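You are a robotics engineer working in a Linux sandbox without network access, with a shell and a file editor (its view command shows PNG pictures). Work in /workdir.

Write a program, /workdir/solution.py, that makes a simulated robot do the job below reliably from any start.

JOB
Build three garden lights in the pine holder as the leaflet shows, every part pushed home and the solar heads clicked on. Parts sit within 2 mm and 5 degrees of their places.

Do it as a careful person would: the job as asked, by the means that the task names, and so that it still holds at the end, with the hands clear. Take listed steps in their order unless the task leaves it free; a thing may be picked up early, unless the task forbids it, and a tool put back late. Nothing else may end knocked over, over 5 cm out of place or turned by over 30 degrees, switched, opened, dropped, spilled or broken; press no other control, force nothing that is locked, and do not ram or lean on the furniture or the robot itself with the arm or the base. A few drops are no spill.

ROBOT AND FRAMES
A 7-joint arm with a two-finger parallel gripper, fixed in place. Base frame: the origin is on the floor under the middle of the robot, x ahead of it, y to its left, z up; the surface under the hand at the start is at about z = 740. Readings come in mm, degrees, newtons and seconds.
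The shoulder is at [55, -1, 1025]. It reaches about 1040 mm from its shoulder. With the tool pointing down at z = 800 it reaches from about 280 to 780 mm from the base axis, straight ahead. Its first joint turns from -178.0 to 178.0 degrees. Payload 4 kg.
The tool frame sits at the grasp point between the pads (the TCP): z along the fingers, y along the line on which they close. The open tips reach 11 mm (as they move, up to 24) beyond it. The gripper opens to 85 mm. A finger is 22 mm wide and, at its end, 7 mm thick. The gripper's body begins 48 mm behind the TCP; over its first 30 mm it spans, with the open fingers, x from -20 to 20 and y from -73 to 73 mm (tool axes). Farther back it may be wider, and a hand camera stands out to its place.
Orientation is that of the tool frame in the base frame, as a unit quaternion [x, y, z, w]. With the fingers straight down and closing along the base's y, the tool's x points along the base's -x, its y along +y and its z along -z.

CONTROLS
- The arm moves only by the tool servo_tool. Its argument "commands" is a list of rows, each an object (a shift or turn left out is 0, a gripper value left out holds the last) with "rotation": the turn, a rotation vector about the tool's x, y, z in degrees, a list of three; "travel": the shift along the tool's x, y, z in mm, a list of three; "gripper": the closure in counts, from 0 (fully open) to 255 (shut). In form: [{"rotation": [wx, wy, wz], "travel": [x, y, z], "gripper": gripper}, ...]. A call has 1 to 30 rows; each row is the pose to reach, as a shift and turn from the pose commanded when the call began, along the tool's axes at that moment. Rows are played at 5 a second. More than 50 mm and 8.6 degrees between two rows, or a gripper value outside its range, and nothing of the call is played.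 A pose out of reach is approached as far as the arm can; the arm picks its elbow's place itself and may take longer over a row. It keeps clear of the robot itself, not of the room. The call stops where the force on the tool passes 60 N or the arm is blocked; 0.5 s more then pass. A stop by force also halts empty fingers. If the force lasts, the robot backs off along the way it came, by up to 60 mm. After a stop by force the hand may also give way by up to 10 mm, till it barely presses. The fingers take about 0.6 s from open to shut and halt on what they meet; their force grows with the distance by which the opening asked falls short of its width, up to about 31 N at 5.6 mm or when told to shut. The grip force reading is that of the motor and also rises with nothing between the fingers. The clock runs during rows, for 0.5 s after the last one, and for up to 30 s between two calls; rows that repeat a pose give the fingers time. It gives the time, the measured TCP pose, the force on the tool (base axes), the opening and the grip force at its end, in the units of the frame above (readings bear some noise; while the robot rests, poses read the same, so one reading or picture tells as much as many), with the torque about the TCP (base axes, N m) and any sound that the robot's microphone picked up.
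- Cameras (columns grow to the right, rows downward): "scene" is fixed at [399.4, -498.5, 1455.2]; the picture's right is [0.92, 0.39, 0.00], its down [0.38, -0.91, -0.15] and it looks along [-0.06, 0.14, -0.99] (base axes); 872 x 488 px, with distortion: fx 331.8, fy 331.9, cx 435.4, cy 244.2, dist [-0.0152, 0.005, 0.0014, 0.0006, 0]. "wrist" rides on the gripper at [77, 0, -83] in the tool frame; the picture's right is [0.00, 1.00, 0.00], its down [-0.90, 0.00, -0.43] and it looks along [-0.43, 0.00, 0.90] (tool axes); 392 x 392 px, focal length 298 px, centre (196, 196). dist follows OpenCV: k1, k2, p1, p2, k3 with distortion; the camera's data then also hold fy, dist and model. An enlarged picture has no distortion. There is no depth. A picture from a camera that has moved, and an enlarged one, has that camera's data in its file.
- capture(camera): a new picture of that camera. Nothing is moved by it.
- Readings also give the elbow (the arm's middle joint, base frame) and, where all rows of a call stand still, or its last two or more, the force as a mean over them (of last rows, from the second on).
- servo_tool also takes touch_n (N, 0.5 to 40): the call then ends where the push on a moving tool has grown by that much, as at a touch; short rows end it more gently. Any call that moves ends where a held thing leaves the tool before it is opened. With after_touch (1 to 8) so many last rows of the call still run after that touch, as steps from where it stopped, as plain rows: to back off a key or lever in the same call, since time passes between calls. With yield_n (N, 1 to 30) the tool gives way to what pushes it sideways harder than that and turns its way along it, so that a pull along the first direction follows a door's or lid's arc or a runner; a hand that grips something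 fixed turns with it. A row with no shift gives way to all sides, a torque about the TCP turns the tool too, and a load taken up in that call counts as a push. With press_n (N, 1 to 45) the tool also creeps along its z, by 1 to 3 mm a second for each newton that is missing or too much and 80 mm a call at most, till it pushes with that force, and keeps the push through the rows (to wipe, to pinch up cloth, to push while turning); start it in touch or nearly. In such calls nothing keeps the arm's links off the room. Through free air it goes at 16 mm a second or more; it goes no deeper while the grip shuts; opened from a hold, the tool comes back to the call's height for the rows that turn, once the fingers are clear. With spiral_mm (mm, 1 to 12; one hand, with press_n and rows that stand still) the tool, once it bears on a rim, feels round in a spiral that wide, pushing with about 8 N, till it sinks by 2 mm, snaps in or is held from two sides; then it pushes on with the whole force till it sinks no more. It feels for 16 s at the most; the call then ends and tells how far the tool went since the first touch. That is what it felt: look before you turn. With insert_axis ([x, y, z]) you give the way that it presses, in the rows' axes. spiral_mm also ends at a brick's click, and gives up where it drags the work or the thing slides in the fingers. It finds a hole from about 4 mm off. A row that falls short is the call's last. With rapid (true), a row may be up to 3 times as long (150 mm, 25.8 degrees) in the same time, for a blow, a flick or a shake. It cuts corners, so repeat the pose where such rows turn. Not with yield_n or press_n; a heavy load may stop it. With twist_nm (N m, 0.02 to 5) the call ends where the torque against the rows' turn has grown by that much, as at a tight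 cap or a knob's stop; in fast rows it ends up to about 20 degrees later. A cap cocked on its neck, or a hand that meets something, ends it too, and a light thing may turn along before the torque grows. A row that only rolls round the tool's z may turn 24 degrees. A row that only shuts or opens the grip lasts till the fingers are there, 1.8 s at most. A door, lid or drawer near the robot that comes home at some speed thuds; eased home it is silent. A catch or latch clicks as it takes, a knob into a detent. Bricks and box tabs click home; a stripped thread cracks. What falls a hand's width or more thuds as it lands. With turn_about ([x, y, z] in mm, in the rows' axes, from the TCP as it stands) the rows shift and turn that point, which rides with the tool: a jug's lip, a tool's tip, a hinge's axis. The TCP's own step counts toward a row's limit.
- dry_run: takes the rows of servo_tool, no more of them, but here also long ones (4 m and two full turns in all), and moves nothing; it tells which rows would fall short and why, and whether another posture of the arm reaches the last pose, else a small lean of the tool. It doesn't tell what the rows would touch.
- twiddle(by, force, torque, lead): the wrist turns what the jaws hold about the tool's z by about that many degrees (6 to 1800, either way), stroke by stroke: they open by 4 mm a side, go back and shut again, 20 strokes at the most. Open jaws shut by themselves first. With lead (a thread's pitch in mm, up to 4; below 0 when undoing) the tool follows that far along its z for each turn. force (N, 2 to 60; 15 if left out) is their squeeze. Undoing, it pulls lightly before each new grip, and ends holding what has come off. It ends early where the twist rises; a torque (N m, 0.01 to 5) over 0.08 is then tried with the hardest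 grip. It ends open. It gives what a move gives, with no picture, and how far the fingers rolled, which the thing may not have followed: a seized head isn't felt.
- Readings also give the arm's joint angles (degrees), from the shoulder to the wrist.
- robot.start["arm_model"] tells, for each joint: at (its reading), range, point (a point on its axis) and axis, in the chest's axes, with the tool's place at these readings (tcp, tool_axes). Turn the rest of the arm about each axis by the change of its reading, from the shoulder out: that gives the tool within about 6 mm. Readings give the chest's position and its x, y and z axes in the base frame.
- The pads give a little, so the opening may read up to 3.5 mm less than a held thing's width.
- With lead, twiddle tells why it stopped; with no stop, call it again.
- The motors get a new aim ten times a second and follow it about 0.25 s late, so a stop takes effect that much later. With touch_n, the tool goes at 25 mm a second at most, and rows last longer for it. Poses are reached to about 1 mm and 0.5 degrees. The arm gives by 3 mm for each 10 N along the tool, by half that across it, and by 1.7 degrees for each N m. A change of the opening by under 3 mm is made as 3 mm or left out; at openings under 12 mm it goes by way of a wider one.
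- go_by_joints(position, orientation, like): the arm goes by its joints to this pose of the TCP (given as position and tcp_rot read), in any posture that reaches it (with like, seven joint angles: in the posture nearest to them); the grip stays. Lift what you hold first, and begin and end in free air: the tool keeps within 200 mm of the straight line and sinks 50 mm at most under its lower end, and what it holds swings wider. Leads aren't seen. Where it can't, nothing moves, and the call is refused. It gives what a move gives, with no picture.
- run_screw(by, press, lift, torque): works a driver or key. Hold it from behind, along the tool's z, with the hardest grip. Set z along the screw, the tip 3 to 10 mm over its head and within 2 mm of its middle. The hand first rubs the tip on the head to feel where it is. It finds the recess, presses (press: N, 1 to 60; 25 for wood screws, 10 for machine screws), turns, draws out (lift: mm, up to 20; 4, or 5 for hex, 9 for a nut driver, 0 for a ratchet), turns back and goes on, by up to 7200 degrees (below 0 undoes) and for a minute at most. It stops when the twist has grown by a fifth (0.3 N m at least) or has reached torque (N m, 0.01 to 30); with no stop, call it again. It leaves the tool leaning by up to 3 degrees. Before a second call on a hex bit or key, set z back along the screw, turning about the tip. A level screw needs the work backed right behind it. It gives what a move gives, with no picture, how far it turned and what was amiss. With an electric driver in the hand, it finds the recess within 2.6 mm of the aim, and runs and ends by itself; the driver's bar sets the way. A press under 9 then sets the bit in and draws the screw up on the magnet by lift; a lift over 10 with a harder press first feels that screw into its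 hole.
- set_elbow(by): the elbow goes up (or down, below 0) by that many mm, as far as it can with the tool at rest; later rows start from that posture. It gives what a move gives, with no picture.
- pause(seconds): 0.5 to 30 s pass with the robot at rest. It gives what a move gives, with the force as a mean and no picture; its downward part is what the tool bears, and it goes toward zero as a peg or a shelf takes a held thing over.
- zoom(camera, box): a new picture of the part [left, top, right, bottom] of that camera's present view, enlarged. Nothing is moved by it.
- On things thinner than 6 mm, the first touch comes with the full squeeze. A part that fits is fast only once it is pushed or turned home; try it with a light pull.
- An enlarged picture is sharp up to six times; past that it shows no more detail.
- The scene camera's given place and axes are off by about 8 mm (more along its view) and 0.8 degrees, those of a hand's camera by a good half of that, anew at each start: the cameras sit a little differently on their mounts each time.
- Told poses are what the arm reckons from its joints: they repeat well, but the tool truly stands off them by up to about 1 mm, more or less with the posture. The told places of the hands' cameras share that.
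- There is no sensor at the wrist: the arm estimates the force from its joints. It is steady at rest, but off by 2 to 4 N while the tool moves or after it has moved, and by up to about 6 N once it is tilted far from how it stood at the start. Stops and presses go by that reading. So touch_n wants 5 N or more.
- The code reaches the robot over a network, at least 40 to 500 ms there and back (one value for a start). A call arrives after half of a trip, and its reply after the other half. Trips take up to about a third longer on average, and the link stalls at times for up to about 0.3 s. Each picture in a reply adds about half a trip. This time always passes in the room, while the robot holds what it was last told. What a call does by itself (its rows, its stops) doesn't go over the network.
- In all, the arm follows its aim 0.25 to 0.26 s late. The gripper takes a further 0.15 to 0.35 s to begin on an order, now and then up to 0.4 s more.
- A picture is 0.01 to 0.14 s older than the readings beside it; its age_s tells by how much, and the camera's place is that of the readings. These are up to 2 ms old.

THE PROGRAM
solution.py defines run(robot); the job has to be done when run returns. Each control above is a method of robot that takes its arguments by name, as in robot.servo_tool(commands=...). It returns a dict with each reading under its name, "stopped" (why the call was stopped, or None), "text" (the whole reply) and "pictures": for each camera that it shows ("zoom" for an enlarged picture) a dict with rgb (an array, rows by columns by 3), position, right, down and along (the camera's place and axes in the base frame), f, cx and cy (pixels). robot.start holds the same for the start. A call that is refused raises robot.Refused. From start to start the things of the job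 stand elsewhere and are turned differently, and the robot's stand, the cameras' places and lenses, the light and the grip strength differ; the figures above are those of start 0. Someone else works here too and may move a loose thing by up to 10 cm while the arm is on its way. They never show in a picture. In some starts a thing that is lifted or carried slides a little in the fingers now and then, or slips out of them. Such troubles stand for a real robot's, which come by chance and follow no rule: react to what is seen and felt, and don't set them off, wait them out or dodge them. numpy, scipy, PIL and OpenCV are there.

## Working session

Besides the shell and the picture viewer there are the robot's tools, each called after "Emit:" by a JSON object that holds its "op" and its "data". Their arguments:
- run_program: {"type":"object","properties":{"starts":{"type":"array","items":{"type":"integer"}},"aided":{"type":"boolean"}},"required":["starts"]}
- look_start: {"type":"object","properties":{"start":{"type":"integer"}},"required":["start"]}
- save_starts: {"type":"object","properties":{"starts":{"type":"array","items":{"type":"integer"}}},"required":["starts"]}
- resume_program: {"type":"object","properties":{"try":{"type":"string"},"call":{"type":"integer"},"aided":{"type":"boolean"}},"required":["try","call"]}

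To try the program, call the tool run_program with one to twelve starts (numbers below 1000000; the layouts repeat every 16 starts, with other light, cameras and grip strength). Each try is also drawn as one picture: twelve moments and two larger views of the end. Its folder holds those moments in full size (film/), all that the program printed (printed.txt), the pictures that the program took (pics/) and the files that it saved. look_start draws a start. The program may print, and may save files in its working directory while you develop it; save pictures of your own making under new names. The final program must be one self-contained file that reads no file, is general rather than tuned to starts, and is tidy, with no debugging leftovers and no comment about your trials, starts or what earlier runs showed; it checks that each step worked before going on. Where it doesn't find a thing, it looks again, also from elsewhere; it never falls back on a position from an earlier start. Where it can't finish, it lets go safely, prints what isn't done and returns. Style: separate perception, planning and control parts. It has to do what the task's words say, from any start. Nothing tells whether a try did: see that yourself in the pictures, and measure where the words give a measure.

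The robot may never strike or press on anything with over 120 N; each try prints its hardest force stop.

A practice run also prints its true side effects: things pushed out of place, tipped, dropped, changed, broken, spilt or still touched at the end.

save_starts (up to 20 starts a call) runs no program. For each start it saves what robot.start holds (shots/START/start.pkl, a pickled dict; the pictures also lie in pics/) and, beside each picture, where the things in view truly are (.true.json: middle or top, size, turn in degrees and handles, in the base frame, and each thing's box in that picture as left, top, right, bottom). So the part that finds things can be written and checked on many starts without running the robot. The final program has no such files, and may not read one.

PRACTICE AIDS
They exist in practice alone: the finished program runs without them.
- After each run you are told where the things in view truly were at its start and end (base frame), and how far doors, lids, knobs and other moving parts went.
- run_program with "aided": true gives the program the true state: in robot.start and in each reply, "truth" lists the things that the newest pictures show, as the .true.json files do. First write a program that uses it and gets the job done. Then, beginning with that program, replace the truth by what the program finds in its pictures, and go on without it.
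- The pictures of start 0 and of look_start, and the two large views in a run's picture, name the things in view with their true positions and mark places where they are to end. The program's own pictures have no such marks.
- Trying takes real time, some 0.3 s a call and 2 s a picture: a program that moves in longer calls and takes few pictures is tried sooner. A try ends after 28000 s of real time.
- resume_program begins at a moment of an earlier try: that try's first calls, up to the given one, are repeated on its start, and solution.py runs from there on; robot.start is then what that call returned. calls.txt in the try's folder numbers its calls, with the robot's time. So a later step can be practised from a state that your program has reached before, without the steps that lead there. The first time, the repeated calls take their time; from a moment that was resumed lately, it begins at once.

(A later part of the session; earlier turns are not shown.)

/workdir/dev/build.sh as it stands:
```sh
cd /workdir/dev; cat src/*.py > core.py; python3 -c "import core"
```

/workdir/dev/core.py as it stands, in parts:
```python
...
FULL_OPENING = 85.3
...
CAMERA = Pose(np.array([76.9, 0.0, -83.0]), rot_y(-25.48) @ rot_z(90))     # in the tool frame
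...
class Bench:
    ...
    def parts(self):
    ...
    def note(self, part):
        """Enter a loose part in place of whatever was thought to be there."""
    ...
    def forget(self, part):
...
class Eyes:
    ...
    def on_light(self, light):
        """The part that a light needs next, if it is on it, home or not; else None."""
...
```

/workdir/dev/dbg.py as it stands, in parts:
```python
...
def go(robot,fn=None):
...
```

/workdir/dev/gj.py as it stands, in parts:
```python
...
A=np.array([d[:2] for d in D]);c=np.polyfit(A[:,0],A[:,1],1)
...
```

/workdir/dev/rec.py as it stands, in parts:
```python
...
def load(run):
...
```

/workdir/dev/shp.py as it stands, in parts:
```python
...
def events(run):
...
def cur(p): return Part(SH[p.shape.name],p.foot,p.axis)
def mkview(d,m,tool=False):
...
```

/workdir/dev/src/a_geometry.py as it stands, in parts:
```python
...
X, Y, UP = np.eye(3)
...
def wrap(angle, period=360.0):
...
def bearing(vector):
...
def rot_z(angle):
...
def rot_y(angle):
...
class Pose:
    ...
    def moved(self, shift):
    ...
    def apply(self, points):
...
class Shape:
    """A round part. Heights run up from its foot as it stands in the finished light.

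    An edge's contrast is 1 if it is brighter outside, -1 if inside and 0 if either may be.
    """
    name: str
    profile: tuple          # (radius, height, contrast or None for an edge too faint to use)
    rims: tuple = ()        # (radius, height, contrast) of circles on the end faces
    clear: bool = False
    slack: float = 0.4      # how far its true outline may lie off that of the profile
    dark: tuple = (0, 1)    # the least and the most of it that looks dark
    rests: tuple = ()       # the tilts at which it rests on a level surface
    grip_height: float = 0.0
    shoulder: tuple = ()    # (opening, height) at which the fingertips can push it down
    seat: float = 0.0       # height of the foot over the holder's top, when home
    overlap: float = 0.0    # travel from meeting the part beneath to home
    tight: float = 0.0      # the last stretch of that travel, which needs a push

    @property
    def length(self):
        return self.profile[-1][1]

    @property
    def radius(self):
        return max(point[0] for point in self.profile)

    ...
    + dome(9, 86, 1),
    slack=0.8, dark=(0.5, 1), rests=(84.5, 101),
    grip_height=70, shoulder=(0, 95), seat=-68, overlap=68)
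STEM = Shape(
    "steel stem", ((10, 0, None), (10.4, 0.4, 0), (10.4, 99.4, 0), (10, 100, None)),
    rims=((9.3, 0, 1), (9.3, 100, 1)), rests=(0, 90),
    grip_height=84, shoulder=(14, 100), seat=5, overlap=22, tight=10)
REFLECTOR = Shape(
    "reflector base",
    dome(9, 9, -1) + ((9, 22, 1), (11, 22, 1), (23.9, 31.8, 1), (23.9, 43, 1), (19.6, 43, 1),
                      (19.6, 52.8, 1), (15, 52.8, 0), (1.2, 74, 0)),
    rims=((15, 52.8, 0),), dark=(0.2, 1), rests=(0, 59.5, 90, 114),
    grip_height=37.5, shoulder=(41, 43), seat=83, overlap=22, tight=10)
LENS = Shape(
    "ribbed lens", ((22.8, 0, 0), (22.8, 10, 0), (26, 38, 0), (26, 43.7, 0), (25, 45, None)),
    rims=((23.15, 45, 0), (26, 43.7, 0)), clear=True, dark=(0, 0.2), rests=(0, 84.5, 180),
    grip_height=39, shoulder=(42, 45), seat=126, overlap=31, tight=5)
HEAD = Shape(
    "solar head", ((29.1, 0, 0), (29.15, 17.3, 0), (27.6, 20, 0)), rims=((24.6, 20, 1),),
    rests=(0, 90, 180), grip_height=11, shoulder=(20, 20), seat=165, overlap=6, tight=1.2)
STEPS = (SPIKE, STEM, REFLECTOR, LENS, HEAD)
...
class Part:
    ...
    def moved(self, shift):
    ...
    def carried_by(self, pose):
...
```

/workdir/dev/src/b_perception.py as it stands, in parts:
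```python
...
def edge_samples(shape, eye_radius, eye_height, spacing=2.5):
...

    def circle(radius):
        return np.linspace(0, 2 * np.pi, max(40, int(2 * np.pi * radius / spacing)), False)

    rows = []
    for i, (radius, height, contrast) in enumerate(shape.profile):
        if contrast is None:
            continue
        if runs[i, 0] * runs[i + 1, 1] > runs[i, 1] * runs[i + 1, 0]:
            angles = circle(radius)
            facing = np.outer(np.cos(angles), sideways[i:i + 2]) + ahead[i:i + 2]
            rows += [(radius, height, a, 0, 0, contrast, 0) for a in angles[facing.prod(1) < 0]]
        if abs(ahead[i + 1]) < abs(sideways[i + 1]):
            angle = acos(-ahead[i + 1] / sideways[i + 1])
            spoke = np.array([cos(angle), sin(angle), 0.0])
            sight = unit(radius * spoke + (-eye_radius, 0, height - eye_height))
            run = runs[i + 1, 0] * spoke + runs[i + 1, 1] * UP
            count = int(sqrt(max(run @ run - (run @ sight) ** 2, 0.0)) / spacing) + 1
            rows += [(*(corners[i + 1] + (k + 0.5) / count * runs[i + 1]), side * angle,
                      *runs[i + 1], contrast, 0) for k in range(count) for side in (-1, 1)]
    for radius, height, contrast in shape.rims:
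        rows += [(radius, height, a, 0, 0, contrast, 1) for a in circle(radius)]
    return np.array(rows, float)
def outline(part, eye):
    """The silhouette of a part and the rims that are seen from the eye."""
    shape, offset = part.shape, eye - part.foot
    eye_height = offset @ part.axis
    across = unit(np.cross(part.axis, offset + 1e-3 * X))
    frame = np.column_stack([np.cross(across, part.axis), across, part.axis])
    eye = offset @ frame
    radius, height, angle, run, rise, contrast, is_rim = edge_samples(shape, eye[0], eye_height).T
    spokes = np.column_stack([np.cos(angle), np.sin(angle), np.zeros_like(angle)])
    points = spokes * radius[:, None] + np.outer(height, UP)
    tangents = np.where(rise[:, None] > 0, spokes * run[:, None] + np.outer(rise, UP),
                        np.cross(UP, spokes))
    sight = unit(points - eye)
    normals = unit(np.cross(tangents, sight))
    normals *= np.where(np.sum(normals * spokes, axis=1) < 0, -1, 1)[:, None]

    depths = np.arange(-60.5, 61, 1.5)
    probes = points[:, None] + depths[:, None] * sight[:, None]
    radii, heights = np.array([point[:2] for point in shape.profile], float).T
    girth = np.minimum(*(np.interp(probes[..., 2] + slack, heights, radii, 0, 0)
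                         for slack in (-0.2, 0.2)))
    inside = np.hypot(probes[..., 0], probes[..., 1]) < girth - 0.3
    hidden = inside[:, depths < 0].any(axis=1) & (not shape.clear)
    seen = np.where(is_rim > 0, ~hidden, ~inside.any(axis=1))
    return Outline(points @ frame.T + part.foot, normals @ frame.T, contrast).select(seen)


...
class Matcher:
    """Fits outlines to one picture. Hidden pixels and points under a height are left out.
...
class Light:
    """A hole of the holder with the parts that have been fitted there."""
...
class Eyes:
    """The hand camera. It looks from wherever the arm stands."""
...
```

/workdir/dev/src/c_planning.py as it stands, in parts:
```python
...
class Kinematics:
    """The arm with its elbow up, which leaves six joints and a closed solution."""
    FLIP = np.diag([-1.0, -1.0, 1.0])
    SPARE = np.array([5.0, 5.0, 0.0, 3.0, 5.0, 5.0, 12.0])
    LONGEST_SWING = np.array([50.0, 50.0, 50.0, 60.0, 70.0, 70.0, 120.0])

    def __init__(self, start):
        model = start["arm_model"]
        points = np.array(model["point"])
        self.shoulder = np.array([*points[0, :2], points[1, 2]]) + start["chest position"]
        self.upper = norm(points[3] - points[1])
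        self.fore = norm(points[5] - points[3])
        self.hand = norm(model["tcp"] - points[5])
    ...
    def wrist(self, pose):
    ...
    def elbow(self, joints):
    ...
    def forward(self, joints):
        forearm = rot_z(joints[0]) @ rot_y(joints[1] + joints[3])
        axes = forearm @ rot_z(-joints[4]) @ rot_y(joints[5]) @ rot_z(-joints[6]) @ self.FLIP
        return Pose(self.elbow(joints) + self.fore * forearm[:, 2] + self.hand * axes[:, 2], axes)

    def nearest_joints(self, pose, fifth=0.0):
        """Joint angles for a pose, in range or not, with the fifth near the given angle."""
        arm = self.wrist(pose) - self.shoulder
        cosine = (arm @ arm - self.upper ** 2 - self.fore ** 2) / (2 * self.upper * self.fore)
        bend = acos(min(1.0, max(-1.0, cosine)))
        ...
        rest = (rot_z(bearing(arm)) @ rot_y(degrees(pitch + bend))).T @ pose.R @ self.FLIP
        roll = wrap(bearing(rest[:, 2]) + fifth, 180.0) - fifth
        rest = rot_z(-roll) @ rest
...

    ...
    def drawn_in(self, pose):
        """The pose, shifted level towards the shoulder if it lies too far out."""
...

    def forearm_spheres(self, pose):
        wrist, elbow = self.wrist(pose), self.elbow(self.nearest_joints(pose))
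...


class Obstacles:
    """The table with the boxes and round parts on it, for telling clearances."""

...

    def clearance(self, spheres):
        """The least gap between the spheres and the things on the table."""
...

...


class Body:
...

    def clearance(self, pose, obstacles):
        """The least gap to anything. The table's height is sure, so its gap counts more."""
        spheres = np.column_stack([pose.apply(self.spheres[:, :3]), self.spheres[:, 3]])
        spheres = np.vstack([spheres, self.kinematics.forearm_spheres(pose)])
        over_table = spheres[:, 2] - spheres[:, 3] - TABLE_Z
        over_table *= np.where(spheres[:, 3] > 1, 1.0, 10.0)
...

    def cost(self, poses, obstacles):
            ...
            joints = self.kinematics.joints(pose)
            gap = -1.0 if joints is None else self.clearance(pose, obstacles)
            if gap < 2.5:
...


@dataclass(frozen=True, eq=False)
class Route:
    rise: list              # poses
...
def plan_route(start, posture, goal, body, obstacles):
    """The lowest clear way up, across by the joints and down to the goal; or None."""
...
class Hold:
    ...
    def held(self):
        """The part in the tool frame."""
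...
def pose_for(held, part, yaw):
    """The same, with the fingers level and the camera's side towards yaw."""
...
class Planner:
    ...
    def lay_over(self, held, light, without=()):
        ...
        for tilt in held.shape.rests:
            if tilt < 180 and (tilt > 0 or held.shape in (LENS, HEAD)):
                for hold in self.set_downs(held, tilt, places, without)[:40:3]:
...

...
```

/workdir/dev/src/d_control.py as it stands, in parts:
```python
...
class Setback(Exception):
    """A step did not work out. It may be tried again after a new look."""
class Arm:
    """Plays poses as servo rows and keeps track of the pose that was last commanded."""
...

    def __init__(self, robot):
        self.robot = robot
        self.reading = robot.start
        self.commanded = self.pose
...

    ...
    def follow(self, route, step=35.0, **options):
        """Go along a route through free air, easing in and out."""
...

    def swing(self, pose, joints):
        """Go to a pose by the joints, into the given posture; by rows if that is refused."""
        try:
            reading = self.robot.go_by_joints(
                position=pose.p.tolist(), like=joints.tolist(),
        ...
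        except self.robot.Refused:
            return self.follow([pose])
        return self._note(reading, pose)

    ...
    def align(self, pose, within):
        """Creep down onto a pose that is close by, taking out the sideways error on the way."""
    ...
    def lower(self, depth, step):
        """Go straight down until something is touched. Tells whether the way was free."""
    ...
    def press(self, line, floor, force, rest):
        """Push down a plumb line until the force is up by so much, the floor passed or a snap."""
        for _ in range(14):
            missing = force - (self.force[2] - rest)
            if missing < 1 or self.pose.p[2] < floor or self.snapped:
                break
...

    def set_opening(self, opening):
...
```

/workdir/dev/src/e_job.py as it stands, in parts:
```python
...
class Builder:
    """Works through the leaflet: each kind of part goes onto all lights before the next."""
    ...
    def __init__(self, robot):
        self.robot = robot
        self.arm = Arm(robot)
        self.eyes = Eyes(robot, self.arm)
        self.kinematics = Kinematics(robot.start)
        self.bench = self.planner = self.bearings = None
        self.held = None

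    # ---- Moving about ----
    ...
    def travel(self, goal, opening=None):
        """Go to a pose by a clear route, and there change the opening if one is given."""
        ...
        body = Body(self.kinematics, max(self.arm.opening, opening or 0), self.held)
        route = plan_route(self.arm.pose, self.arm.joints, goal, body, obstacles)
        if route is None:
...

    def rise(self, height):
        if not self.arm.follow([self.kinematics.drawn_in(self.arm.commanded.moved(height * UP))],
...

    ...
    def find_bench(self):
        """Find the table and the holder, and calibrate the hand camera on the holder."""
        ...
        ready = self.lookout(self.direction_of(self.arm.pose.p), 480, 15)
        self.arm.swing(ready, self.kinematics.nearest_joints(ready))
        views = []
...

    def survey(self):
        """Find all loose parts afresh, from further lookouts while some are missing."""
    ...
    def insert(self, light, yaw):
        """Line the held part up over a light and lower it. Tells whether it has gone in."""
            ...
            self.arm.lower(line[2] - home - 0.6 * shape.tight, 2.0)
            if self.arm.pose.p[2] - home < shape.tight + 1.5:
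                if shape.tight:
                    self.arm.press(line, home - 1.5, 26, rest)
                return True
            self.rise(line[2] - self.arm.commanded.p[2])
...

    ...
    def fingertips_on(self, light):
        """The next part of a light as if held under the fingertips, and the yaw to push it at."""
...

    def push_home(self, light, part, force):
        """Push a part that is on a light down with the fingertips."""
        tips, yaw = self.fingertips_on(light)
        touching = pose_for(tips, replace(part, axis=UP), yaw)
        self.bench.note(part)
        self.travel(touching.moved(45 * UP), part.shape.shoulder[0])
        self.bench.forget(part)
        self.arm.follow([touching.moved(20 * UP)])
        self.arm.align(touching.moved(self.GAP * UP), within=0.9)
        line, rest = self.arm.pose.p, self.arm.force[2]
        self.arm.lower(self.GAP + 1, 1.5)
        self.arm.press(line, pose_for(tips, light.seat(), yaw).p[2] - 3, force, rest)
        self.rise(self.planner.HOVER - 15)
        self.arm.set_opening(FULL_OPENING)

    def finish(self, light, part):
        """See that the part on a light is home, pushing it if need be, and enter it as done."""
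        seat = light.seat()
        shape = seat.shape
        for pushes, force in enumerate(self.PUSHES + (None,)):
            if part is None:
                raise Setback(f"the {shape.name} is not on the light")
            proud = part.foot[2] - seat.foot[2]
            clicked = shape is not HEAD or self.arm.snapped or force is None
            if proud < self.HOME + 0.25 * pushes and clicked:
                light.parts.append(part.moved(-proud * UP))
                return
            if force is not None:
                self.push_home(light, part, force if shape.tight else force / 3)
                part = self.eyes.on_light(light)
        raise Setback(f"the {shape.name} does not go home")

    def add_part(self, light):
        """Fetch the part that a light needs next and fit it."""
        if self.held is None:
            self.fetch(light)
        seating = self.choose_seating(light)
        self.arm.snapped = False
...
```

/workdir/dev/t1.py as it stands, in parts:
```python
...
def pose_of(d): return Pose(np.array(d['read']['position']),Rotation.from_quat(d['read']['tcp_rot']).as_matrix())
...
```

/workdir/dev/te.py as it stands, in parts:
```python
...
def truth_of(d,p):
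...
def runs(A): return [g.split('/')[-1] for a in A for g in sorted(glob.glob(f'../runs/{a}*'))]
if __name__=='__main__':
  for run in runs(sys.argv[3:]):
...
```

```bash
cd /workdir/dev
python3 - <<'E'
p='src/c_planning.py';s=open(p).read()
s=s.replace('''        forearm = rot_z(joints[0]) @ rot_y(joints[1] + joints[3])
''','''        forearm = rot_z(joints[0]) @ rot_y(joints[1]) @ rot_z(-joints[2]) @ rot_y(joints[3])
''')
s=s.replace('''    def nearest_joints(self, pose, fifth=0.0):
        """Joint angles for a pose, in range or not, with the fifth near the given angle."""''','''    def nearest_joints(self, pose):
        """Joint angles for a pose, in range or not."""''')
s=s.replace("roll = wrap(bearing(rest[:, 2]) + fifth, 180.0) - fifth","roll = wrap(bearing(rest[:, 2]), 180.0)")
a=s.index("    def forearm_spheres(");b=s.index("class Obstacles")
s=s[:a]+'''    def swings(self, first, last):
        """Postures on the way to another. The wrist is rolled level where it bends through."""
        stops = [first, last]
        if first[5] * last[5] < 0:
            straight = first + (last - first) * first[5] / (first[5] - last[5])
            if abs(straight[4]) > 35:
                stops.insert(1, np.array([*straight[:4], 0.0, 0.0, straight[4] + straight[6]]))
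        postures = []
        for a, b in zip(stops, stops[1:]):
            postures += list(np.linspace(a, b, int(np.max(np.abs(b - a) / self.SWING)) + 2)[1:])
        return postures


'''+s[b:]
s=s.replace("LONGEST_SWING = np.array([50.0, 50.0, 50.0, 60.0, 70.0, 70.0, 120.0])","SWING = np.array([55.0, 50.0, 50.0, 60.0, 90.0, 80.0, 120.0])       # the most in one go")
s=s.replace('''    def clearance(self, pose, obstacles):
        """The least gap to anything. The table's height is sure, so its gap counts more."""
        spheres = np.column_stack([pose.apply(self.spheres[:, :3]), self.spheres[:, 3]])
        spheres = np.vstack([spheres, self.kinematics.forearm_spheres(pose)])
''','''    def clearance(self, joints, obstacles):
        """The least gap to anything. The table's height is sure, so its gap counts more."""
        pose = self.kinematics.forward(joints)
        forearm = np.linspace(self.kinematics.wrist(pose), self.kinematics.elbow(joints), 8)
        spheres = np.block([[pose.apply(self.spheres[:, :3]), self.spheres[:, 3:]],
                            [forearm, np.full((8, 1), 46.0)]])
''')
s=s.replace("else self.clearance(pose, obstacles)","else self.clearance(joints, obstacles)")
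a=s.index("@dataclass(frozen=True, eq=False)\nclass Route");b=s.index("@dataclass(frozen=True, eq=False)\nclass Hold")
s=s[:a]+'''def plan_route(posture, goal, body, obstacles):
    """The postures along the lowest clear way up, across and down to a pose; or None."""
    kinematics = body.kinematics
    start, last = kinematics.forward(posture), kinematics.nearest_joints(goal)
    ends = min(body.clearance(posture, obstacles), body.clearance(last, obstacles))
    low, high = sorted((start.p[2], goal.p[2]))
    best, best_gap = None, min(ends, 5.0) - 2.0
    for height in np.arange(low, max(high, 1160) + 1, 35):
        tops = [kinematics.nearest_joints(kinematics.drawn_in(end.moved((height - end.p[2]) * UP)))
                for end in (start, goal) if height > end.p[2]]
        route = [posture]
        for stop in tops + [last]:
            route += kinematics.swings(route[-1], stop)
        gap = min(body.clearance(joints, obstacles) for a, b in zip(route, route[1:])
                  for joints in np.linspace(a, b, int(np.abs(b - a).max() / 2) + 2))
        if gap > best_gap:
            best, best_gap = route[1:], gap
        if gap >= min(ends, 25.0) - 2.0:
            break
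    return best


'''+s[b:]
s=s.replace("(tilt > 0 or held.shape in (LENS, HEAD))","(tilt > 0 or held.shape is not REFLECTOR)")
open(p,'w').write(s)

p='src/d_control.py';s=open(p).read()
s=s.replace('''    def swing(self, pose, joints):
        """Go to a pose by the joints, into the given posture; by rows if that is refused."""
        try:
''','''    def swing(self, joints):
        """Go to a posture by the joints, or along the same way by rows if that is refused."""
        way = [self.kinematics.forward(stop) for stop in np.linspace(self.joints, joints, 12)[1:]]
        pose = way[-1]
        try:
''').replace("return self.follow([pose])","return self.follow(way)")
s=s.replace('''    def __init__(self, robot):
        self.robot = robot
''','''    def __init__(self, robot, kinematics):
        self.robot, self.kinematics = robot, kinematics
''')
open(p,'w').write(s)

p='src/e_job.py';s=open(p).read()
s=s.replace('''        self.arm = Arm(robot)
        self.eyes = Eyes(robot, self.arm)
        self.kinematics = Kinematics(robot.start)
''','''        self.kinematics = Kinematics(robot.start)
        self.arm = Arm(robot, self.kinematics)
        self.eyes = Eyes(robot, self.arm)
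''')
a=s.index("        route = plan_route(");b=s.index("    def rise(")
s=s[:a]+'''        route = plan_route(self.arm.joints, goal, body, obstacles)
        if route is None:
            raise Setback("there is no clear way")
        if not all(self.arm.swing(joints) for joints in route):
            raise Setback("the arm was stopped on its way")
        if opening is not None and abs(opening - self.arm.opening) > 3:
            self.arm.set_opening(opening)

'''+s[b:]
s=s.replace("self.arm.swing(ready, self.kinematics.nearest_joints(ready))","self.arm.swing(self.kinematics.nearest_joints(ready))")
s=s.replace('''            if self.arm.pose.p[2] - home < shape.tight + 1.5:
                if shape.tight:
                    self.arm.press(line, home - 1.5, 26, rest)
''','''            if self.arm.pose.p[2] - home < shape.caught:
                if shape.tight:
                    self.arm.press(line, home - 2, 26, rest)
''')
open(p,'w').write(s)

p='src/a_geometry.py';s=open(p).read()
s=s.replace('''    tight: float = 0.0      # the last stretch of that travel, which needs a push
''','''    caught: float = 0.0     # the stretch of that travel in which it can no longer miss
    tight: float = 0.0      # the last stretch, which needs a push
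''')
s=s.replace("    clear: bool = False\n","    clear: bool = False\n    finned: float = -np.inf     # up to this height it is a cross of flat fins\n")
s=s.replace("overlap=68)","overlap=68, caught=30)").replace("overlap=22, tight=10","overlap=22, caught=17, tight=10").replace("overlap=31, tight=5","overlap=31, caught=7.5, tight=5").replace("overlap=6, tight=1.2","overlap=6, caught=3.2, tight=1.2")
s=s.replace("    slack=0.8, dark=(0.5, 1),","    finned=68, slack=0.8, dark=(0.5, 1),")
open(p,'w').write(s)

p='src/b_perception.py';s=open(p).read()
s=s.replace('''        if runs[i, 0] * runs[i + 1, 1] > runs[i, 1] * runs[i + 1, 0]:
''','''        fin = height < shape.finned
        if runs[i, 0] * runs[i + 1, 1] > runs[i, 1] * runs[i + 1, 0] and not fin:
''')
s=s.replace('''        if abs(ahead[i + 1]) < abs(sideways[i + 1]):
            angle = acos(-ahead[i + 1] / sideways[i + 1])
''','''        if abs(ahead[i + 1]) < abs(sideways[i + 1]) or fin:
            angle = acos(0.0 if fin else -ahead[i + 1] / sideways[i + 1])
''')
s=s.replace('''    inside = np.hypot(probes[..., 0], probes[..., 1]) < girth - 0.3
''','''    inside = (norm(probes[..., :2], axis=2) < girth - 0.3) & (probes[..., 2] > shape.finned)
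''')
open(p,'w').write(s)
p='src/a_geometry.py';s=open(p).read()
s=s.replace("rims=((9.3, 0, 1), (9.3, 100, 1))","rims=((9.45, 0, 1), (9.45, 100, 1))")
open(p,'w').write(s)
E
sh build.sh; cat > rp.py <<'E'
"""rp.py kinds shape runs: replay Eyes methods on stored pictures against truth"""
from te import *
class FE(Eyes):
    def __init__(s,d,m): s.d,s.mount=d,m
    def close_up(s,place,reach,in_tool=False): return mkview(s.d,s.mount,in_tool)
def curl(l):
    L=Light(l.hole);L.parts=[cur(p) for p in l.parts];return L
def conv(x): return cur(x) if isinstance(x,Part) else curl(x) if isinstance(x,Light) else x
Q=[];r0=Matcher.refine
def rf(s,*a): r=r0(s,*a);Q.append(r);return r
Matcher.refine=rf
def replay(kinds,shape,R):
  for run in runs(R):
    P={d['n']:d for d in load(run)};E=events(run)
    for e0,(name,n,m,a,r) in zip(E,E[1:]):
        if name not in kinds: continue
        a=[conv(x) for x in a];sh=a[0].shape if isinstance(a[0],Part) else a[0].needs
        if shape not in sh.name: continue
        d=P[n];Q.clear();r=getattr(FE(d,m),name)(*a);r=r[0] if isinstance(r,tuple) else r
        if r is None: yield run,n,name,sh,None,max(q.quality for q in Q),0,0;continue
        q=[x.quality for x in Q if x.part is r][0]
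        w=r.carried_by(pose_of(d)) if name=='in_hand' else r;t=truth_of(d,w)
        if t is not None and (name!='in_hand' or d['read']['opening']<sh.width+5): yield run,n,name,sh,w.middle-t['centre'],q,w.tilt,t.get('tilt')
if __name__=='__main__':
    D=collections.defaultdict(list)
    for run,n,name,sh,e,q,tl,tt in replay(sys.argv[1].split(','),sys.argv[2],sys.argv[3:]):
        if e is None or abs(e).max()>1.6: print(run,n,name,sh.name,e,'q%.2f tilt %.0f/%s'%(q,tl,tt))
        if e is not None: D[name,sh.name].append([*e,q])
    for k in sorted(D): A=np.array(D[k]);print(*k,len(A),'mean',A[:,:3].mean(0),'sd',A[:,:3].std(0),'q',np.percentile(A[:,3],[0,50]))
E
python3 - <<'E'
from t1 import *
st=pickle.load(open('../shots/3/start.pkl','rb'));K=Kinematics(st)
print(K.forward(np.array([-70, 57, -61, 81, -149, -28, 111.])).p,[692.8, -313.1, 949.6])
E
python3 rp.py locate,in_hand,on_light '' 014
```

```text
[ 697.15 -322.36  938.25] [692.8, -313.1, 949.6]
014_start1 87 in_hand ground spike [-0.52 -0.35 -2.17] q0.76 tilt 14/12
014_start1 98 on_light ground spike [-1.    0.17  3.03] q0.88 tilt 0/0
014_start1 325 on_light steel stem [-1.44 -0.85 -1.66] q0.88 tilt 0/0
014_start1 583 on_light ribbed lens [-0.81 -0.34 -2.54] q0.64 tilt 0/0
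014_start3 141 in_hand ground spike [  3.39 -12.2   -0.84] q0.73 tilt 1/21
014_start3 145 in_hand ground spike [  3.14 -12.6   -0.97] q0.71 tilt 1/22
014_start3 220 in_hand steel stem [-1.52 -0.18 -1.69] q0.86 tilt 1/0
014_start3 307 in_hand steel stem [-0.44 -0.75  2.14] q0.80 tilt 0/1
014_start3 317 in_hand steel stem [-0.24 -0.84  2.16] q0.80 tilt 0/1
014_start3 321 in_hand steel stem [-0.14 -1.18  2.42] q0.80 tilt 0/1
014_start3 327 in_hand steel stem [ 0.02 -0.36  3.14] q0.81 tilt 0/0
014_start3 333 in_hand steel stem [-0.08 -0.49  3.21] q0.80 tilt 0/1
014_start3 339 in_hand steel stem [ 0.73 -0.41  3.21] q0.80 tilt 0/0
014_start3 345 in_hand steel stem [ 0.4  -0.84  2.66] q0.81 tilt 0/1
014_start3 351 in_hand steel stem [ 0.54 -1.08  2.73] q0.80 tilt 0/1
014_start3 357 in_hand steel stem [ 0.51 -0.93  2.98] q0.81 tilt 0/1
014_start3 360 in_hand steel stem [ 0.71 -0.81  2.79] q0.81 tilt 0/1
014_start3 372 in_hand steel stem [ 0.82 -1.39  2.5 ] q0.81 tilt 0/1
014_start3 376 in_hand steel stem [-0.13 -1.16  2.73] q0.81 tilt 0/1
014_start3 382 in_hand steel stem [ 0.26 -0.97  2.61] q0.82 tilt 0/0
014_start3 388 in_hand steel stem [ 0.65 -0.72  2.78] q0.82 tilt 1/1
014_start3 394 in_hand steel stem [ 0.25 -1.02  3.26] q0.81 tilt 0/1
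014_start3 400 in_hand steel stem [-0.08 -1.18  2.72] q0.78 tilt 0/1
014_start3 406 in_hand steel stem [ 0.55 -0.98  3.08] q0.78 tilt 0/1
014_start3 412 in_hand steel stem [ 0.88 -1.34  2.51] q0.80 tilt 0/0
014_start3 415 in_hand steel stem [ 0.11 -0.65  3.08] q0.78 tilt 0/0
014_start3 425 in_hand steel stem [-0.2  -1.21  3.33] q0.80 tilt 0/1
014_start3 431 in_hand steel stem [ 0.1  -1.1   3.33] q0.80 tilt 0/1
014_start3 437 in_hand steel stem [ 0.2  -1.25  2.61] q0.79 tilt 0/0
014_start3 443 in_hand steel stem [-0.02 -0.68  2.66] q0.76 tilt 1/1
014_start3 449 in_hand steel stem [ 0.94 -0.65  3.21] q0.80 tilt 0/1
014_start3 455 in_hand steel stem [ 0.65 -1.18  2.96] q0.79 tilt 0/1
014_start3 461 in_hand steel stem [ 0.84 -0.75  3.4 ] q0.79 tilt 0/0
014_start3 467 in_hand steel stem [ 0.47 -1.42  3.22] q0.79 tilt 0/1
014_start3 470 in_hand steel stem [ 0.44 -1.29  2.85] q0.80 tilt 0/1
014_start3 480 in_hand steel stem [-0.19 -0.63  3.33] q0.79 tilt 0/1
014_start3 484 in_hand steel stem [ 0.72 -0.52  3.03] q0.78 tilt 0/1
014_start3 490 in_hand steel stem [ 0.78 -0.71  3.1 ] q0.79 tilt 0/0
014_start3 496 in_hand steel stem [ 0.09 -0.7   3.17] q0.78 tilt 0/1
014_start3 502 in_hand steel stem [ 0.67 -1.19  2.84] q0.79 tilt 0/0
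014_start3 510 in_hand steel stem [ 0.64 -1.13  3.12] q0.78 tilt 0/1
014_start3 516 in_hand steel stem [-0.06 -1.11  3.03] q0.78 tilt 0/1
014_start3 522 in_hand steel stem [ 0.62 -0.63  3.21] q0.79 tilt 0/0
014_start3 525 in_hand steel stem [-0.09 -0.93  3.21] q0.81 tilt 0/0
014_start3 535 in_hand steel stem [-0.06 -1.56  3.23] q0.79 tilt 0/0
014_start3 539 in_hand steel stem [ 0.27 -1.23  3.04] q0.77 tilt 0/0
014_start3 543 in_hand steel stem [ 0.48 -0.95  2.97] q0.78 tilt 0/0
014_start3 549 in_hand steel stem [ 0.62 -0.77  2.77] q0.79 tilt 0/1
014_start3 555 in_hand steel stem [ 0.15 -0.81  2.64] q0.81 tilt 0/1
014_start3 561 in_hand steel stem [ 0.25 -1.01  3.38] q0.80 tilt 0/1
014_start3 567 in_hand steel stem [ 0.43 -1.04  2.84] q0.80 tilt 0/1
014_start3 575 in_hand steel stem [ 0.5  -1.35  3.54] q0.79 tilt 0/1
014_start3 578 in_hand steel stem [ 0.7  -0.94  2.95] q0.79 tilt 0/1
014_start3 588 in_hand steel stem [ 0.7  -1.64  3.05] q0.79 tilt 0/1
014_start3 592 in_hand steel stem [ 0.7  -0.34  2.64] q0.79 tilt 0/1
014_start3 598 in_hand steel stem [ 0.55 -1.2   2.8 ] q0.78 tilt 0/0
014_start3 604 in_hand steel stem [ 0.   -0.59  3.05] q0.77 tilt 0/1
014_start3 610 in_hand steel stem [ 0.09 -0.56  2.92] q0.78 tilt 0/1
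014_start3 616 in_hand steel stem [ 0.25 -0.5   2.96] q0.78 tilt 0/1
014_start3 622 in_hand steel stem [ 0.86 -0.55  2.95] q0.78 tilt 0/0
014_start7 215 on_light steel stem [-0.32  0.31 -2.25] q0.84 tilt 0/0
014_start7 260 on_light steel stem [-0.65  0.68 -2.12] q0.87 tilt 0/0
014_start8 164 in_hand ground spike [0.71 1.82 0.53] q0.78 tilt 0/1
014_start8 532 locate ribbed lens None q0.22 tilt 0/0
in_hand ground spike 27 mean [-0.03 -0.83  0.1 ] sd [1.08 3.33 0.87] q [0.63 0.78]
in_hand reflector base 18 mean [-0.31  0.32 -0.06] sd [0.55 0.42 0.48] q [0.59 0.71]
in_hand ribbed lens 12 mean [-0.18  0.08  0.45] sd [0.49 0.45 0.43] q [0.64 0.75]
in_hand solar head 12 mean [-0.18  0.14  0.32] sd [0.64 0.53 0.31] q [0.8  0.83]
in_hand steel stem 76 mean [ 0.11 -0.64  2.03] sd [0.52 0.57 1.45] q [0.74 0.79]
locate ground spike 24 mean [0.18 0.09 0.27] sd [0.57 0.51 0.21] q [0.49 0.6 ]
locate reflector base 18 mean [-0.25  0.33 -0.08] sd [0.5  0.43 0.26] q [0.69 0.82]
locate ribbed lens 13 mean [-0.26  0.22  0.88] sd [0.64 0.28 0.2 ] q [0.72 0.8 ]
locate solar head 12 mean [-0.17  0.19  0.01] sd [0.85 0.66 0.25] q [0.78 0.81]
locate steel stem 24 mean [-0.47  0.08 -0.1 ] sd [0.32 0.49 0.08] q [0.68 0.7 ]
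on_light ground spike 13 mean [-0.43  0.05  0.6 ] sd [0.51 0.31 0.82] q [0.82 0.88]
on_light reflector base 8 mean [-0.2   0.16  0.22] sd [0.62 0.46 0.47] q [0.8  0.83]
on_light ribbed lens 6 mean [-0.35  0.11 -0.3 ] sd [0.56 0.34 1.09] q [0.64 0.68]
on_light solar head 6 mean [-0.26  0.2  -0.05] sd [0.64 0.44 0.4 ] q [0.83 0.86]
on_light steel stem 11 mean [-0.66  0.14 -0.95] sd [0.49 0.43 0.76] q [0.83 0.86]
```

```bash
cd /workdir/dev && rm -f /tmp/m.png; python3 ev.py 014_start1 87,98,325,583; sed -n 86,120p ../runs/014_start1/log.txt | grep -v pause | cut -c1-150
```

```text
  = in_hand <spike m[-5.6 -0.1 29.4] t132.9 y0> -> <spike m[-14.4  -0.1  29.8] t120.1 y0>  spike120:0.68 0.2s
#88 servo_ comma=6 t 131.4 [488.8, 269.2, 904.0] F [-1.5, -0.9, -3.1] o 22.8 g 34.7 q [26, 35, -11, 145, -9, -60, 8]  
#90 servo_ comma=2 t 133.5 [489.2, 270.4, 901.5] F [-0.6, -0.3, -2.5] o 22.8 g 34.6 q [24, 36, -14, 145, -12, -62, 10]  
#92 servo_ comma=2 t 135.6 [488.5, 270.2, 899.3] F [-1.5, -0.1, -3.0] o 22.8 g 34.8 q [24, 36, -14, 145, -11, -61, 10]  
#94 servo_ comma=29 touch=7.0 t 143.1 [488.5, 270.3, 840.8] F [-1.7, -2.0, -2.8] o 22.8 g 35.1 q [14, 54, -28, 145, -13, -77, 22]  
  = insert <light[504.7 279.3 815.2] 0> 30.000000000000007 -> True  0.4s
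>> let_go 
#95 servo_ comma=3 t 144.7 [488.5, 270.3, 840.7] F [-1.7, -1.4, -2.4] o 39.3 g 0.1 q [14, 54, -28, 145, -13, -77, 22]  
#96 servo_ comma=7 t 146.8 [488.5, 270.3, 920.4] F [-1.3, -1.8, -4.6] o 39.3 g 0.0 q [9, 35, -34, 144, -20, -59, 23]  
  = on_light <light[504.7 279.3 815.2] 0> -> <spike m[504.9 279.1 797. ] t0.1 y-121> spike0:0.88 0.2s
>> finish <light[504.7 279.3 815.2] 0> <spike m[504.9 279.1 797. ] t0.1 y-121>
>> push_home <light[504.7 279.3 815.2] 0> <spike m[504.9 279.1 797. ] t0.1 y-121> 10.0
#99 servo_ comma=4 t 149.7 [488.5, 270.2, 948.4] F [-1.8, 0.6, -3.1] o 39.3 g 0.1 q [8, 28, -35, 142, -21, -51, 24]  
#100 go_by_ t 153.6 [526.5, 311.2, 887.9] F [-1.4, -0.2, -2.1] o 39.3 g 0.1 q [32, 29, -1, 111, -3, 11, 0]  
#101 go_by_ t 157.2 [505.4, 279.0, 948.4] F [-1.4, -0.1, -1.5] o 39.3 g 0.1 q [32, 34, 0, 78, 0, 68, -2]  
#102 servo_ comma=5 t 158.8 [505.0, 279.2, 913.5] F [-0.8, 0.9, 0.7] o 0.0 g 26.2 q [32, 36, 0, 81, 0, 63, -2]  
#103 servo_ comma=4 t 160.3 [504.8, 279.0, 888.5] F [-0.2, -1.0, -0.5] o 0.0 g 25.6 q [32, 37, 0, 84, 0, 59, -2]  
#105 servo_ comma=3 t 162.6 [504.6, 279.1, 883.3] F [0.3, -1.0, 0.8] o 0.0 g 25.8 q [32, 38, 0, 84, 0, 58, -2]  
#107 servo_ comma=2 t 164.7 [504.9, 279.4, 880.3] F [0.2, -0.7, -0.1] o 0.0 g 26.0 q [32, 38, 0, 84, 0, 58, -2]  
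#109 servo_ comma=2 t 166.8 [504.9, 278.9, 877.0] F [-1.5, -0.7, -0.7] o 0.0 g 25.5 q [32, 38, 0, 84, 0, 58, -3]  
#111 servo_ comma=2 t 168.9 [505.2, 279.2, 878.1] F [-0.8, -1.2, -0.8] o 0.0 g 25.9 q [32, 38, 0, 84, 0, 58, -2]  
#113 servo_ comma=8 touch=7.0 t 172.2 [505.4, 279.2, 867.0] F [-0.3, -1.5, -0.7] o 0.0 g 25.5 q [32, 39, 0, 85, 0, 56, -2]  
#114 servo_ comma=3 t 173.5 [505.6, 279.5, 865.5] F [1.0, -0.5, 2.4] o 0.0 g 24.5 q [32, 39, 0, 85, 0, 56, -2]  
#115 servo_ comma=3 t 174.7 [505.6, 279.6, 865.3] F [0.2, -1.1, 6.2] o 0.0 g 24.7 q [32, 39, 0, 85, 0, 56, -2]  
#116 servo_ comma=3 t 175.9 [505.6, 279.6, 865.2] F [-0.3, -1.4, 7.9] o 0.0 g 24.9 q [32, 39, 0, 85, 0, 56, -2]  
#117 servo_ comma=3 t 177.1 [505.5, 279.6, 865.2] F [-0.8, -1.8, 9.9] o 0.0 g 24.9 q [32, 39, 0, 85, 0, 56, -2]  
```

View /tmp/m.png

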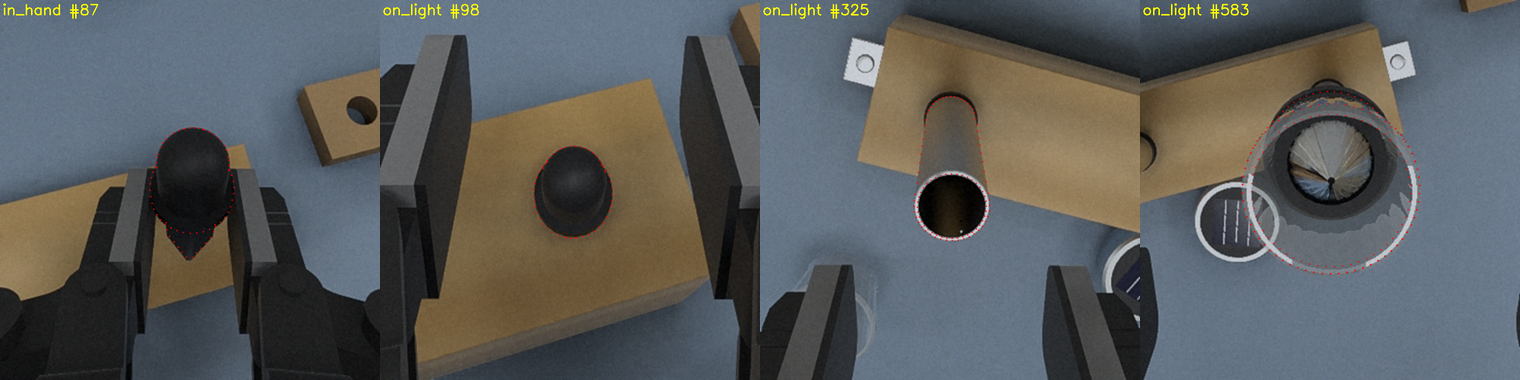

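```bash
cd /workdir/dev && grep -n 'loose\|= choose_grasp' ../runs/014_start7/log.txt | sed -n '1p;8,10p' | cut -c1-700; cat t3.py
```

```text
49:   loose <head m[  67.8 -648.1  749.8] t0.1 y-69> <head m[ -44.8 -733.7  749.8] t0.3 y-107> <head m[ 130.9 -705.2  749.8] t0.3 y-49> <base m[  33.4 -841.4  776.9] t0.0 y-85> <lens m[ 171.4 -625.7  762.6] t0.0 y38> <base m[ 375.5 -863.1  776.9] t0.2 y107> <base m[ 338.1 -671.8  776.9] t0.1 y-65> <lens m[ 188.2 -449.6  762.5] t0.1 y86> <lens m[ 275.  -410.3  762.4] t0.0 y69> <spike m[ 475.  -310.9  772.8] t89.9 y146> <stem m[ 592.  -388.4  802. ] t0.1 y56> <stem m[ 630.6 -330.1  802. ] t0.2 y41> <spike m[ 513.7 -252.4  772.9] t90.0 y147> <spike m[ 552.4 -194.2  772.8] t90.0 y146> <stem m[ 669.3 -271.7  802. ] t0.1 y50>
353:  = choose_grasp <light[ 470.3 -455.9  815.1] 2> -> <hold c15 <[  33.4 -837.2  785.4] yaw-90 lean28> <base m[  33.4 -841.4  776.9] t0.0 y-85>>  0.3s
405:  = choose_grasp <light[ 392.6 -533.8  815.1] 2> -> <hold c31 <[ 373.9 -857.3  784.1] yaw-75 lean42> <base m[ 375.5 -863.1  776.9] t0.2 y107>>  0.1s
466:   loose <head m[  67.8 -648.1  749.8] t0.1 y-69> <head m[ -44.8 -733.7  749.8] t0.3 y-107> <head m[ 130.9 -705.2  749.8] t0.3 y-49> <lens m[ 171.4 -625.7  762.6] t0.0 y38> <lens m[ 188.2 -449.6  762.5] t0.1 y86> <lens m[ 275.  -410.3  762.4] t0.0 y69> <base m[ 338.3 -671.9  776.9] t0.1 y-59>
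from t1 import *
import json,dbg
cal=pickle.load(open('/tmp/cal.pkl','rb'))
def parts(TR,sh):
    P=[]
    for t in [t for t in TR if t['name'] in SH]:
        s=SH[t['name']];c=np.array(t['centre']);ax=UP
        if s is SPIKE:
            ax=heading(t['yaw']-90)
            if ax@(c-sh)>0: ax=-ax
        elif t['tilt']>20: ax=rot_z(t['yaw']+90)@rot_y(t['tilt'])@UP
        P.append(Part(s,c-ax*s.length/2,ax))
    return P
if __name__=='__main__':
  for run in ['009_start8','009_start15']:
    m,h,sh=cal[run];s=int(run.split('start')[1]);K=Kinematics(pickle.load(open(f'../shots/{s}/start.pkl','rb')));L=load(run)
    S=[View(dict(fix(d),fingers=finger_lumps(pose_of(d),85.3)),m) for d in L if d['tag']=='survey']
    B=Bench(h);B.map_out(S,sh);B.loose=parts(max((d['truth'] for d in L),key=lambda T:sum(t['name'] in SH for t in T)),sh);P=Planner(K,B)
    for shape in STEPS:
        for light in B.lights:
            t=time.time();G=[P.grasp(p,light) for p in B.loose if p.shape is shape]
            g=min((g for g in G if g),key=lambda g:g.cost);B.forget(g.part);se=P.seating(g.held,light)
            print(dbg.fmt(g),K.joints(g.pose).round()[3:],dbg.fmt(se.pose),round(se.cost,0),K.nearest_joints(se.pose).round()[3:],sum(g is None for g in G),round(time.time()-t,1))
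            light.parts.append(light.seat())
```

```bash
cd /workdir/dev && python3 - <<'E'
import json,glob,collections
for s in range(16):
    T=json.load(open(glob.glob(f'../shots/{s}/pics/*scene*.true.json')[0]))
    if s==0: print(type(T), T.keys() if isinstance(T,dict) else '')
    L=T if isinstance(T,list) else T['things']
    print(s,dict(collections.Counter(t['name'].split()[-1] for t in L)))
    if s==1: print([t for t in L if 'board' in t['name'] or 'hold' in t['name']])
E
```

```text
<class 'dict'> dict_keys(['time_s', 'things'])
0 {'spike': 3, 'stem': 3, 'base': 3, 'lens': 3, 'head': 3}
1 {'spike': 3, 'stem': 3, 'base': 3, 'lens': 3, 'head': 3, 'board': 1}
[{'name': 'parts board', 'centre': [147.0, 567.0, 756.0], 'size': [200.0, 260.0, 32.0], 'yaw': -53.0, 'tilt': 0, 'foot_top_z': [740.0, 772.0], 'box': [412, 256, 496, 291]}]
2 {'spike': 3, 'stem': 3, 'base': 3, 'lens': 3, 'head': 3, 'block': 1}
3 {'spike': 3, 'stem': 3, 'base': 3, 'lens': 3, 'head': 3, 'board': 1}
4 {'spike': 3, 'stem': 3, 'base': 3, 'lens': 3, 'head': 3, 'board': 1}
5 {'spike': 3, 'stem': 3, 'base': 3, 'lens': 3, 'head': 3, 'board': 1}
6 {'spike': 3, 'stem': 3, 'base': 3, 'lens': 3, 'head': 3}
7 {'spike': 3, 'stem': 3, 'base': 3, 'lens': 3, 'head': 3, 'board': 1}
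8 {'spike': 3, 'stem': 3, 'base': 3, 'lens': 3, 'head': 3}
9 {'spike': 3, 'stem': 3, 'base': 3, 'lens': 3, 'head': 3, 'board': 1}
10 {'spike': 3, 'stem': 3, 'base': 3, 'lens': 3, 'head': 3, 'board': 1}
11 {'spike': 3, 'stem': 3, 'base': 3, 'lens': 3, 'head': 3, 'block': 1}
12 {'spike': 3, 'stem': 3, 'base': 3, 'lens': 3, 'head': 3, 'board': 1}
13 {'spike': 3, 'stem': 3, 'base': 3, 'lens': 3, 'head': 3, 'block': 1}
14 {'spike': 3, 'stem': 3, 'base': 3, 'lens': 3, 'head': 3, 'board': 1}
15 {'spike': 3, 'stem': 3, 'base': 3, 'lens': 3, 'head': 3, 'board': 1}
```

```bash
cd /workdir/dev && python3 - <<'E'
p='src/e_job.py';s=open(p).read()
a=s.index("    def push_home(");b=s.index("    def add_part(")
s=s[:a]+'''    def push_home(self, light, part, force):
        """Push a part down on its light with the fingertips. Tells how proud it then feels."""
        tips, yaw = self.fingertips_on(light)
        touching = pose_for(tips, replace(part, axis=UP), yaw)
        home = pose_for(tips, light.seat(), yaw).p[2]
        self.bench.note(part)
        self.travel(touching.moved(45 * UP), part.shape.shoulder[0])
        self.bench.forget(part)
        self.arm.follow([touching.moved(20 * UP)])
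        self.arm.align(touching.moved(self.GAP * UP), within=0.9)
        line, rest = self.arm.pose.p, self.arm.force[2]
        self.arm.lower(self.GAP + 3, 1.5)
        self.arm.press(line, home - 3, force, rest)
        proud = self.arm.pose.p[2] - home
        self.rise(self.planner.HOVER - 15)
        self.arm.set_opening(FULL_OPENING)
        return proud

    def finish(self, light, part):
        """See that the part on a light is home, pushing it if need be, and enter it as done."""
        seat, felt = light.seat(), np.inf
        shape = seat.shape
        for force in self.PUSHES + (None,):
            if part is None:
                raise Setback(f"the {shape.name} is not on the light")
            seen = part.foot[2] - seat.foot[2]
            clicked = shape is not HEAD or self.arm.snapped or force is None
            if min(seen, felt) < (self.HOME if shape.tight else 4) and clicked:
                sight = part.waist - self.arm.pose.apply(CAMERA.p)
                light.parts.append(part.moved(-seen * sight / min(sight[2], -0.7 * norm(sight))))
                return
            if force is not None:
                felt = self.push_home(light, part, force if shape.tight else force / 3)
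                part = self.eyes.on_light(light)
        raise Setback(f"the {shape.name} does not go home")

'''+s[b:]
open(p,'w').write(s)
p='src/d_control.py';s=open(p).read()
s=s.replace("until the force is up by so much, the floor passed or a snap.","until the force is up by so much or the floor is passed.").replace(" or self.snapped:",":")
open(p,'w').write(s)
E
sh build.sh; cat > ../solution.py <<'E'
import sys; sys.path.insert(0,'/workdir/dev')
import dbg,core,pickle
def job(R):
    b=core.Builder(R);b.find_bench();b.survey();pickle.dump((b.bench,b.kinematics),open('bench.pkl','wb'))
def run(robot): dbg.go(robot,job)
E
```

```text
(no output)
```

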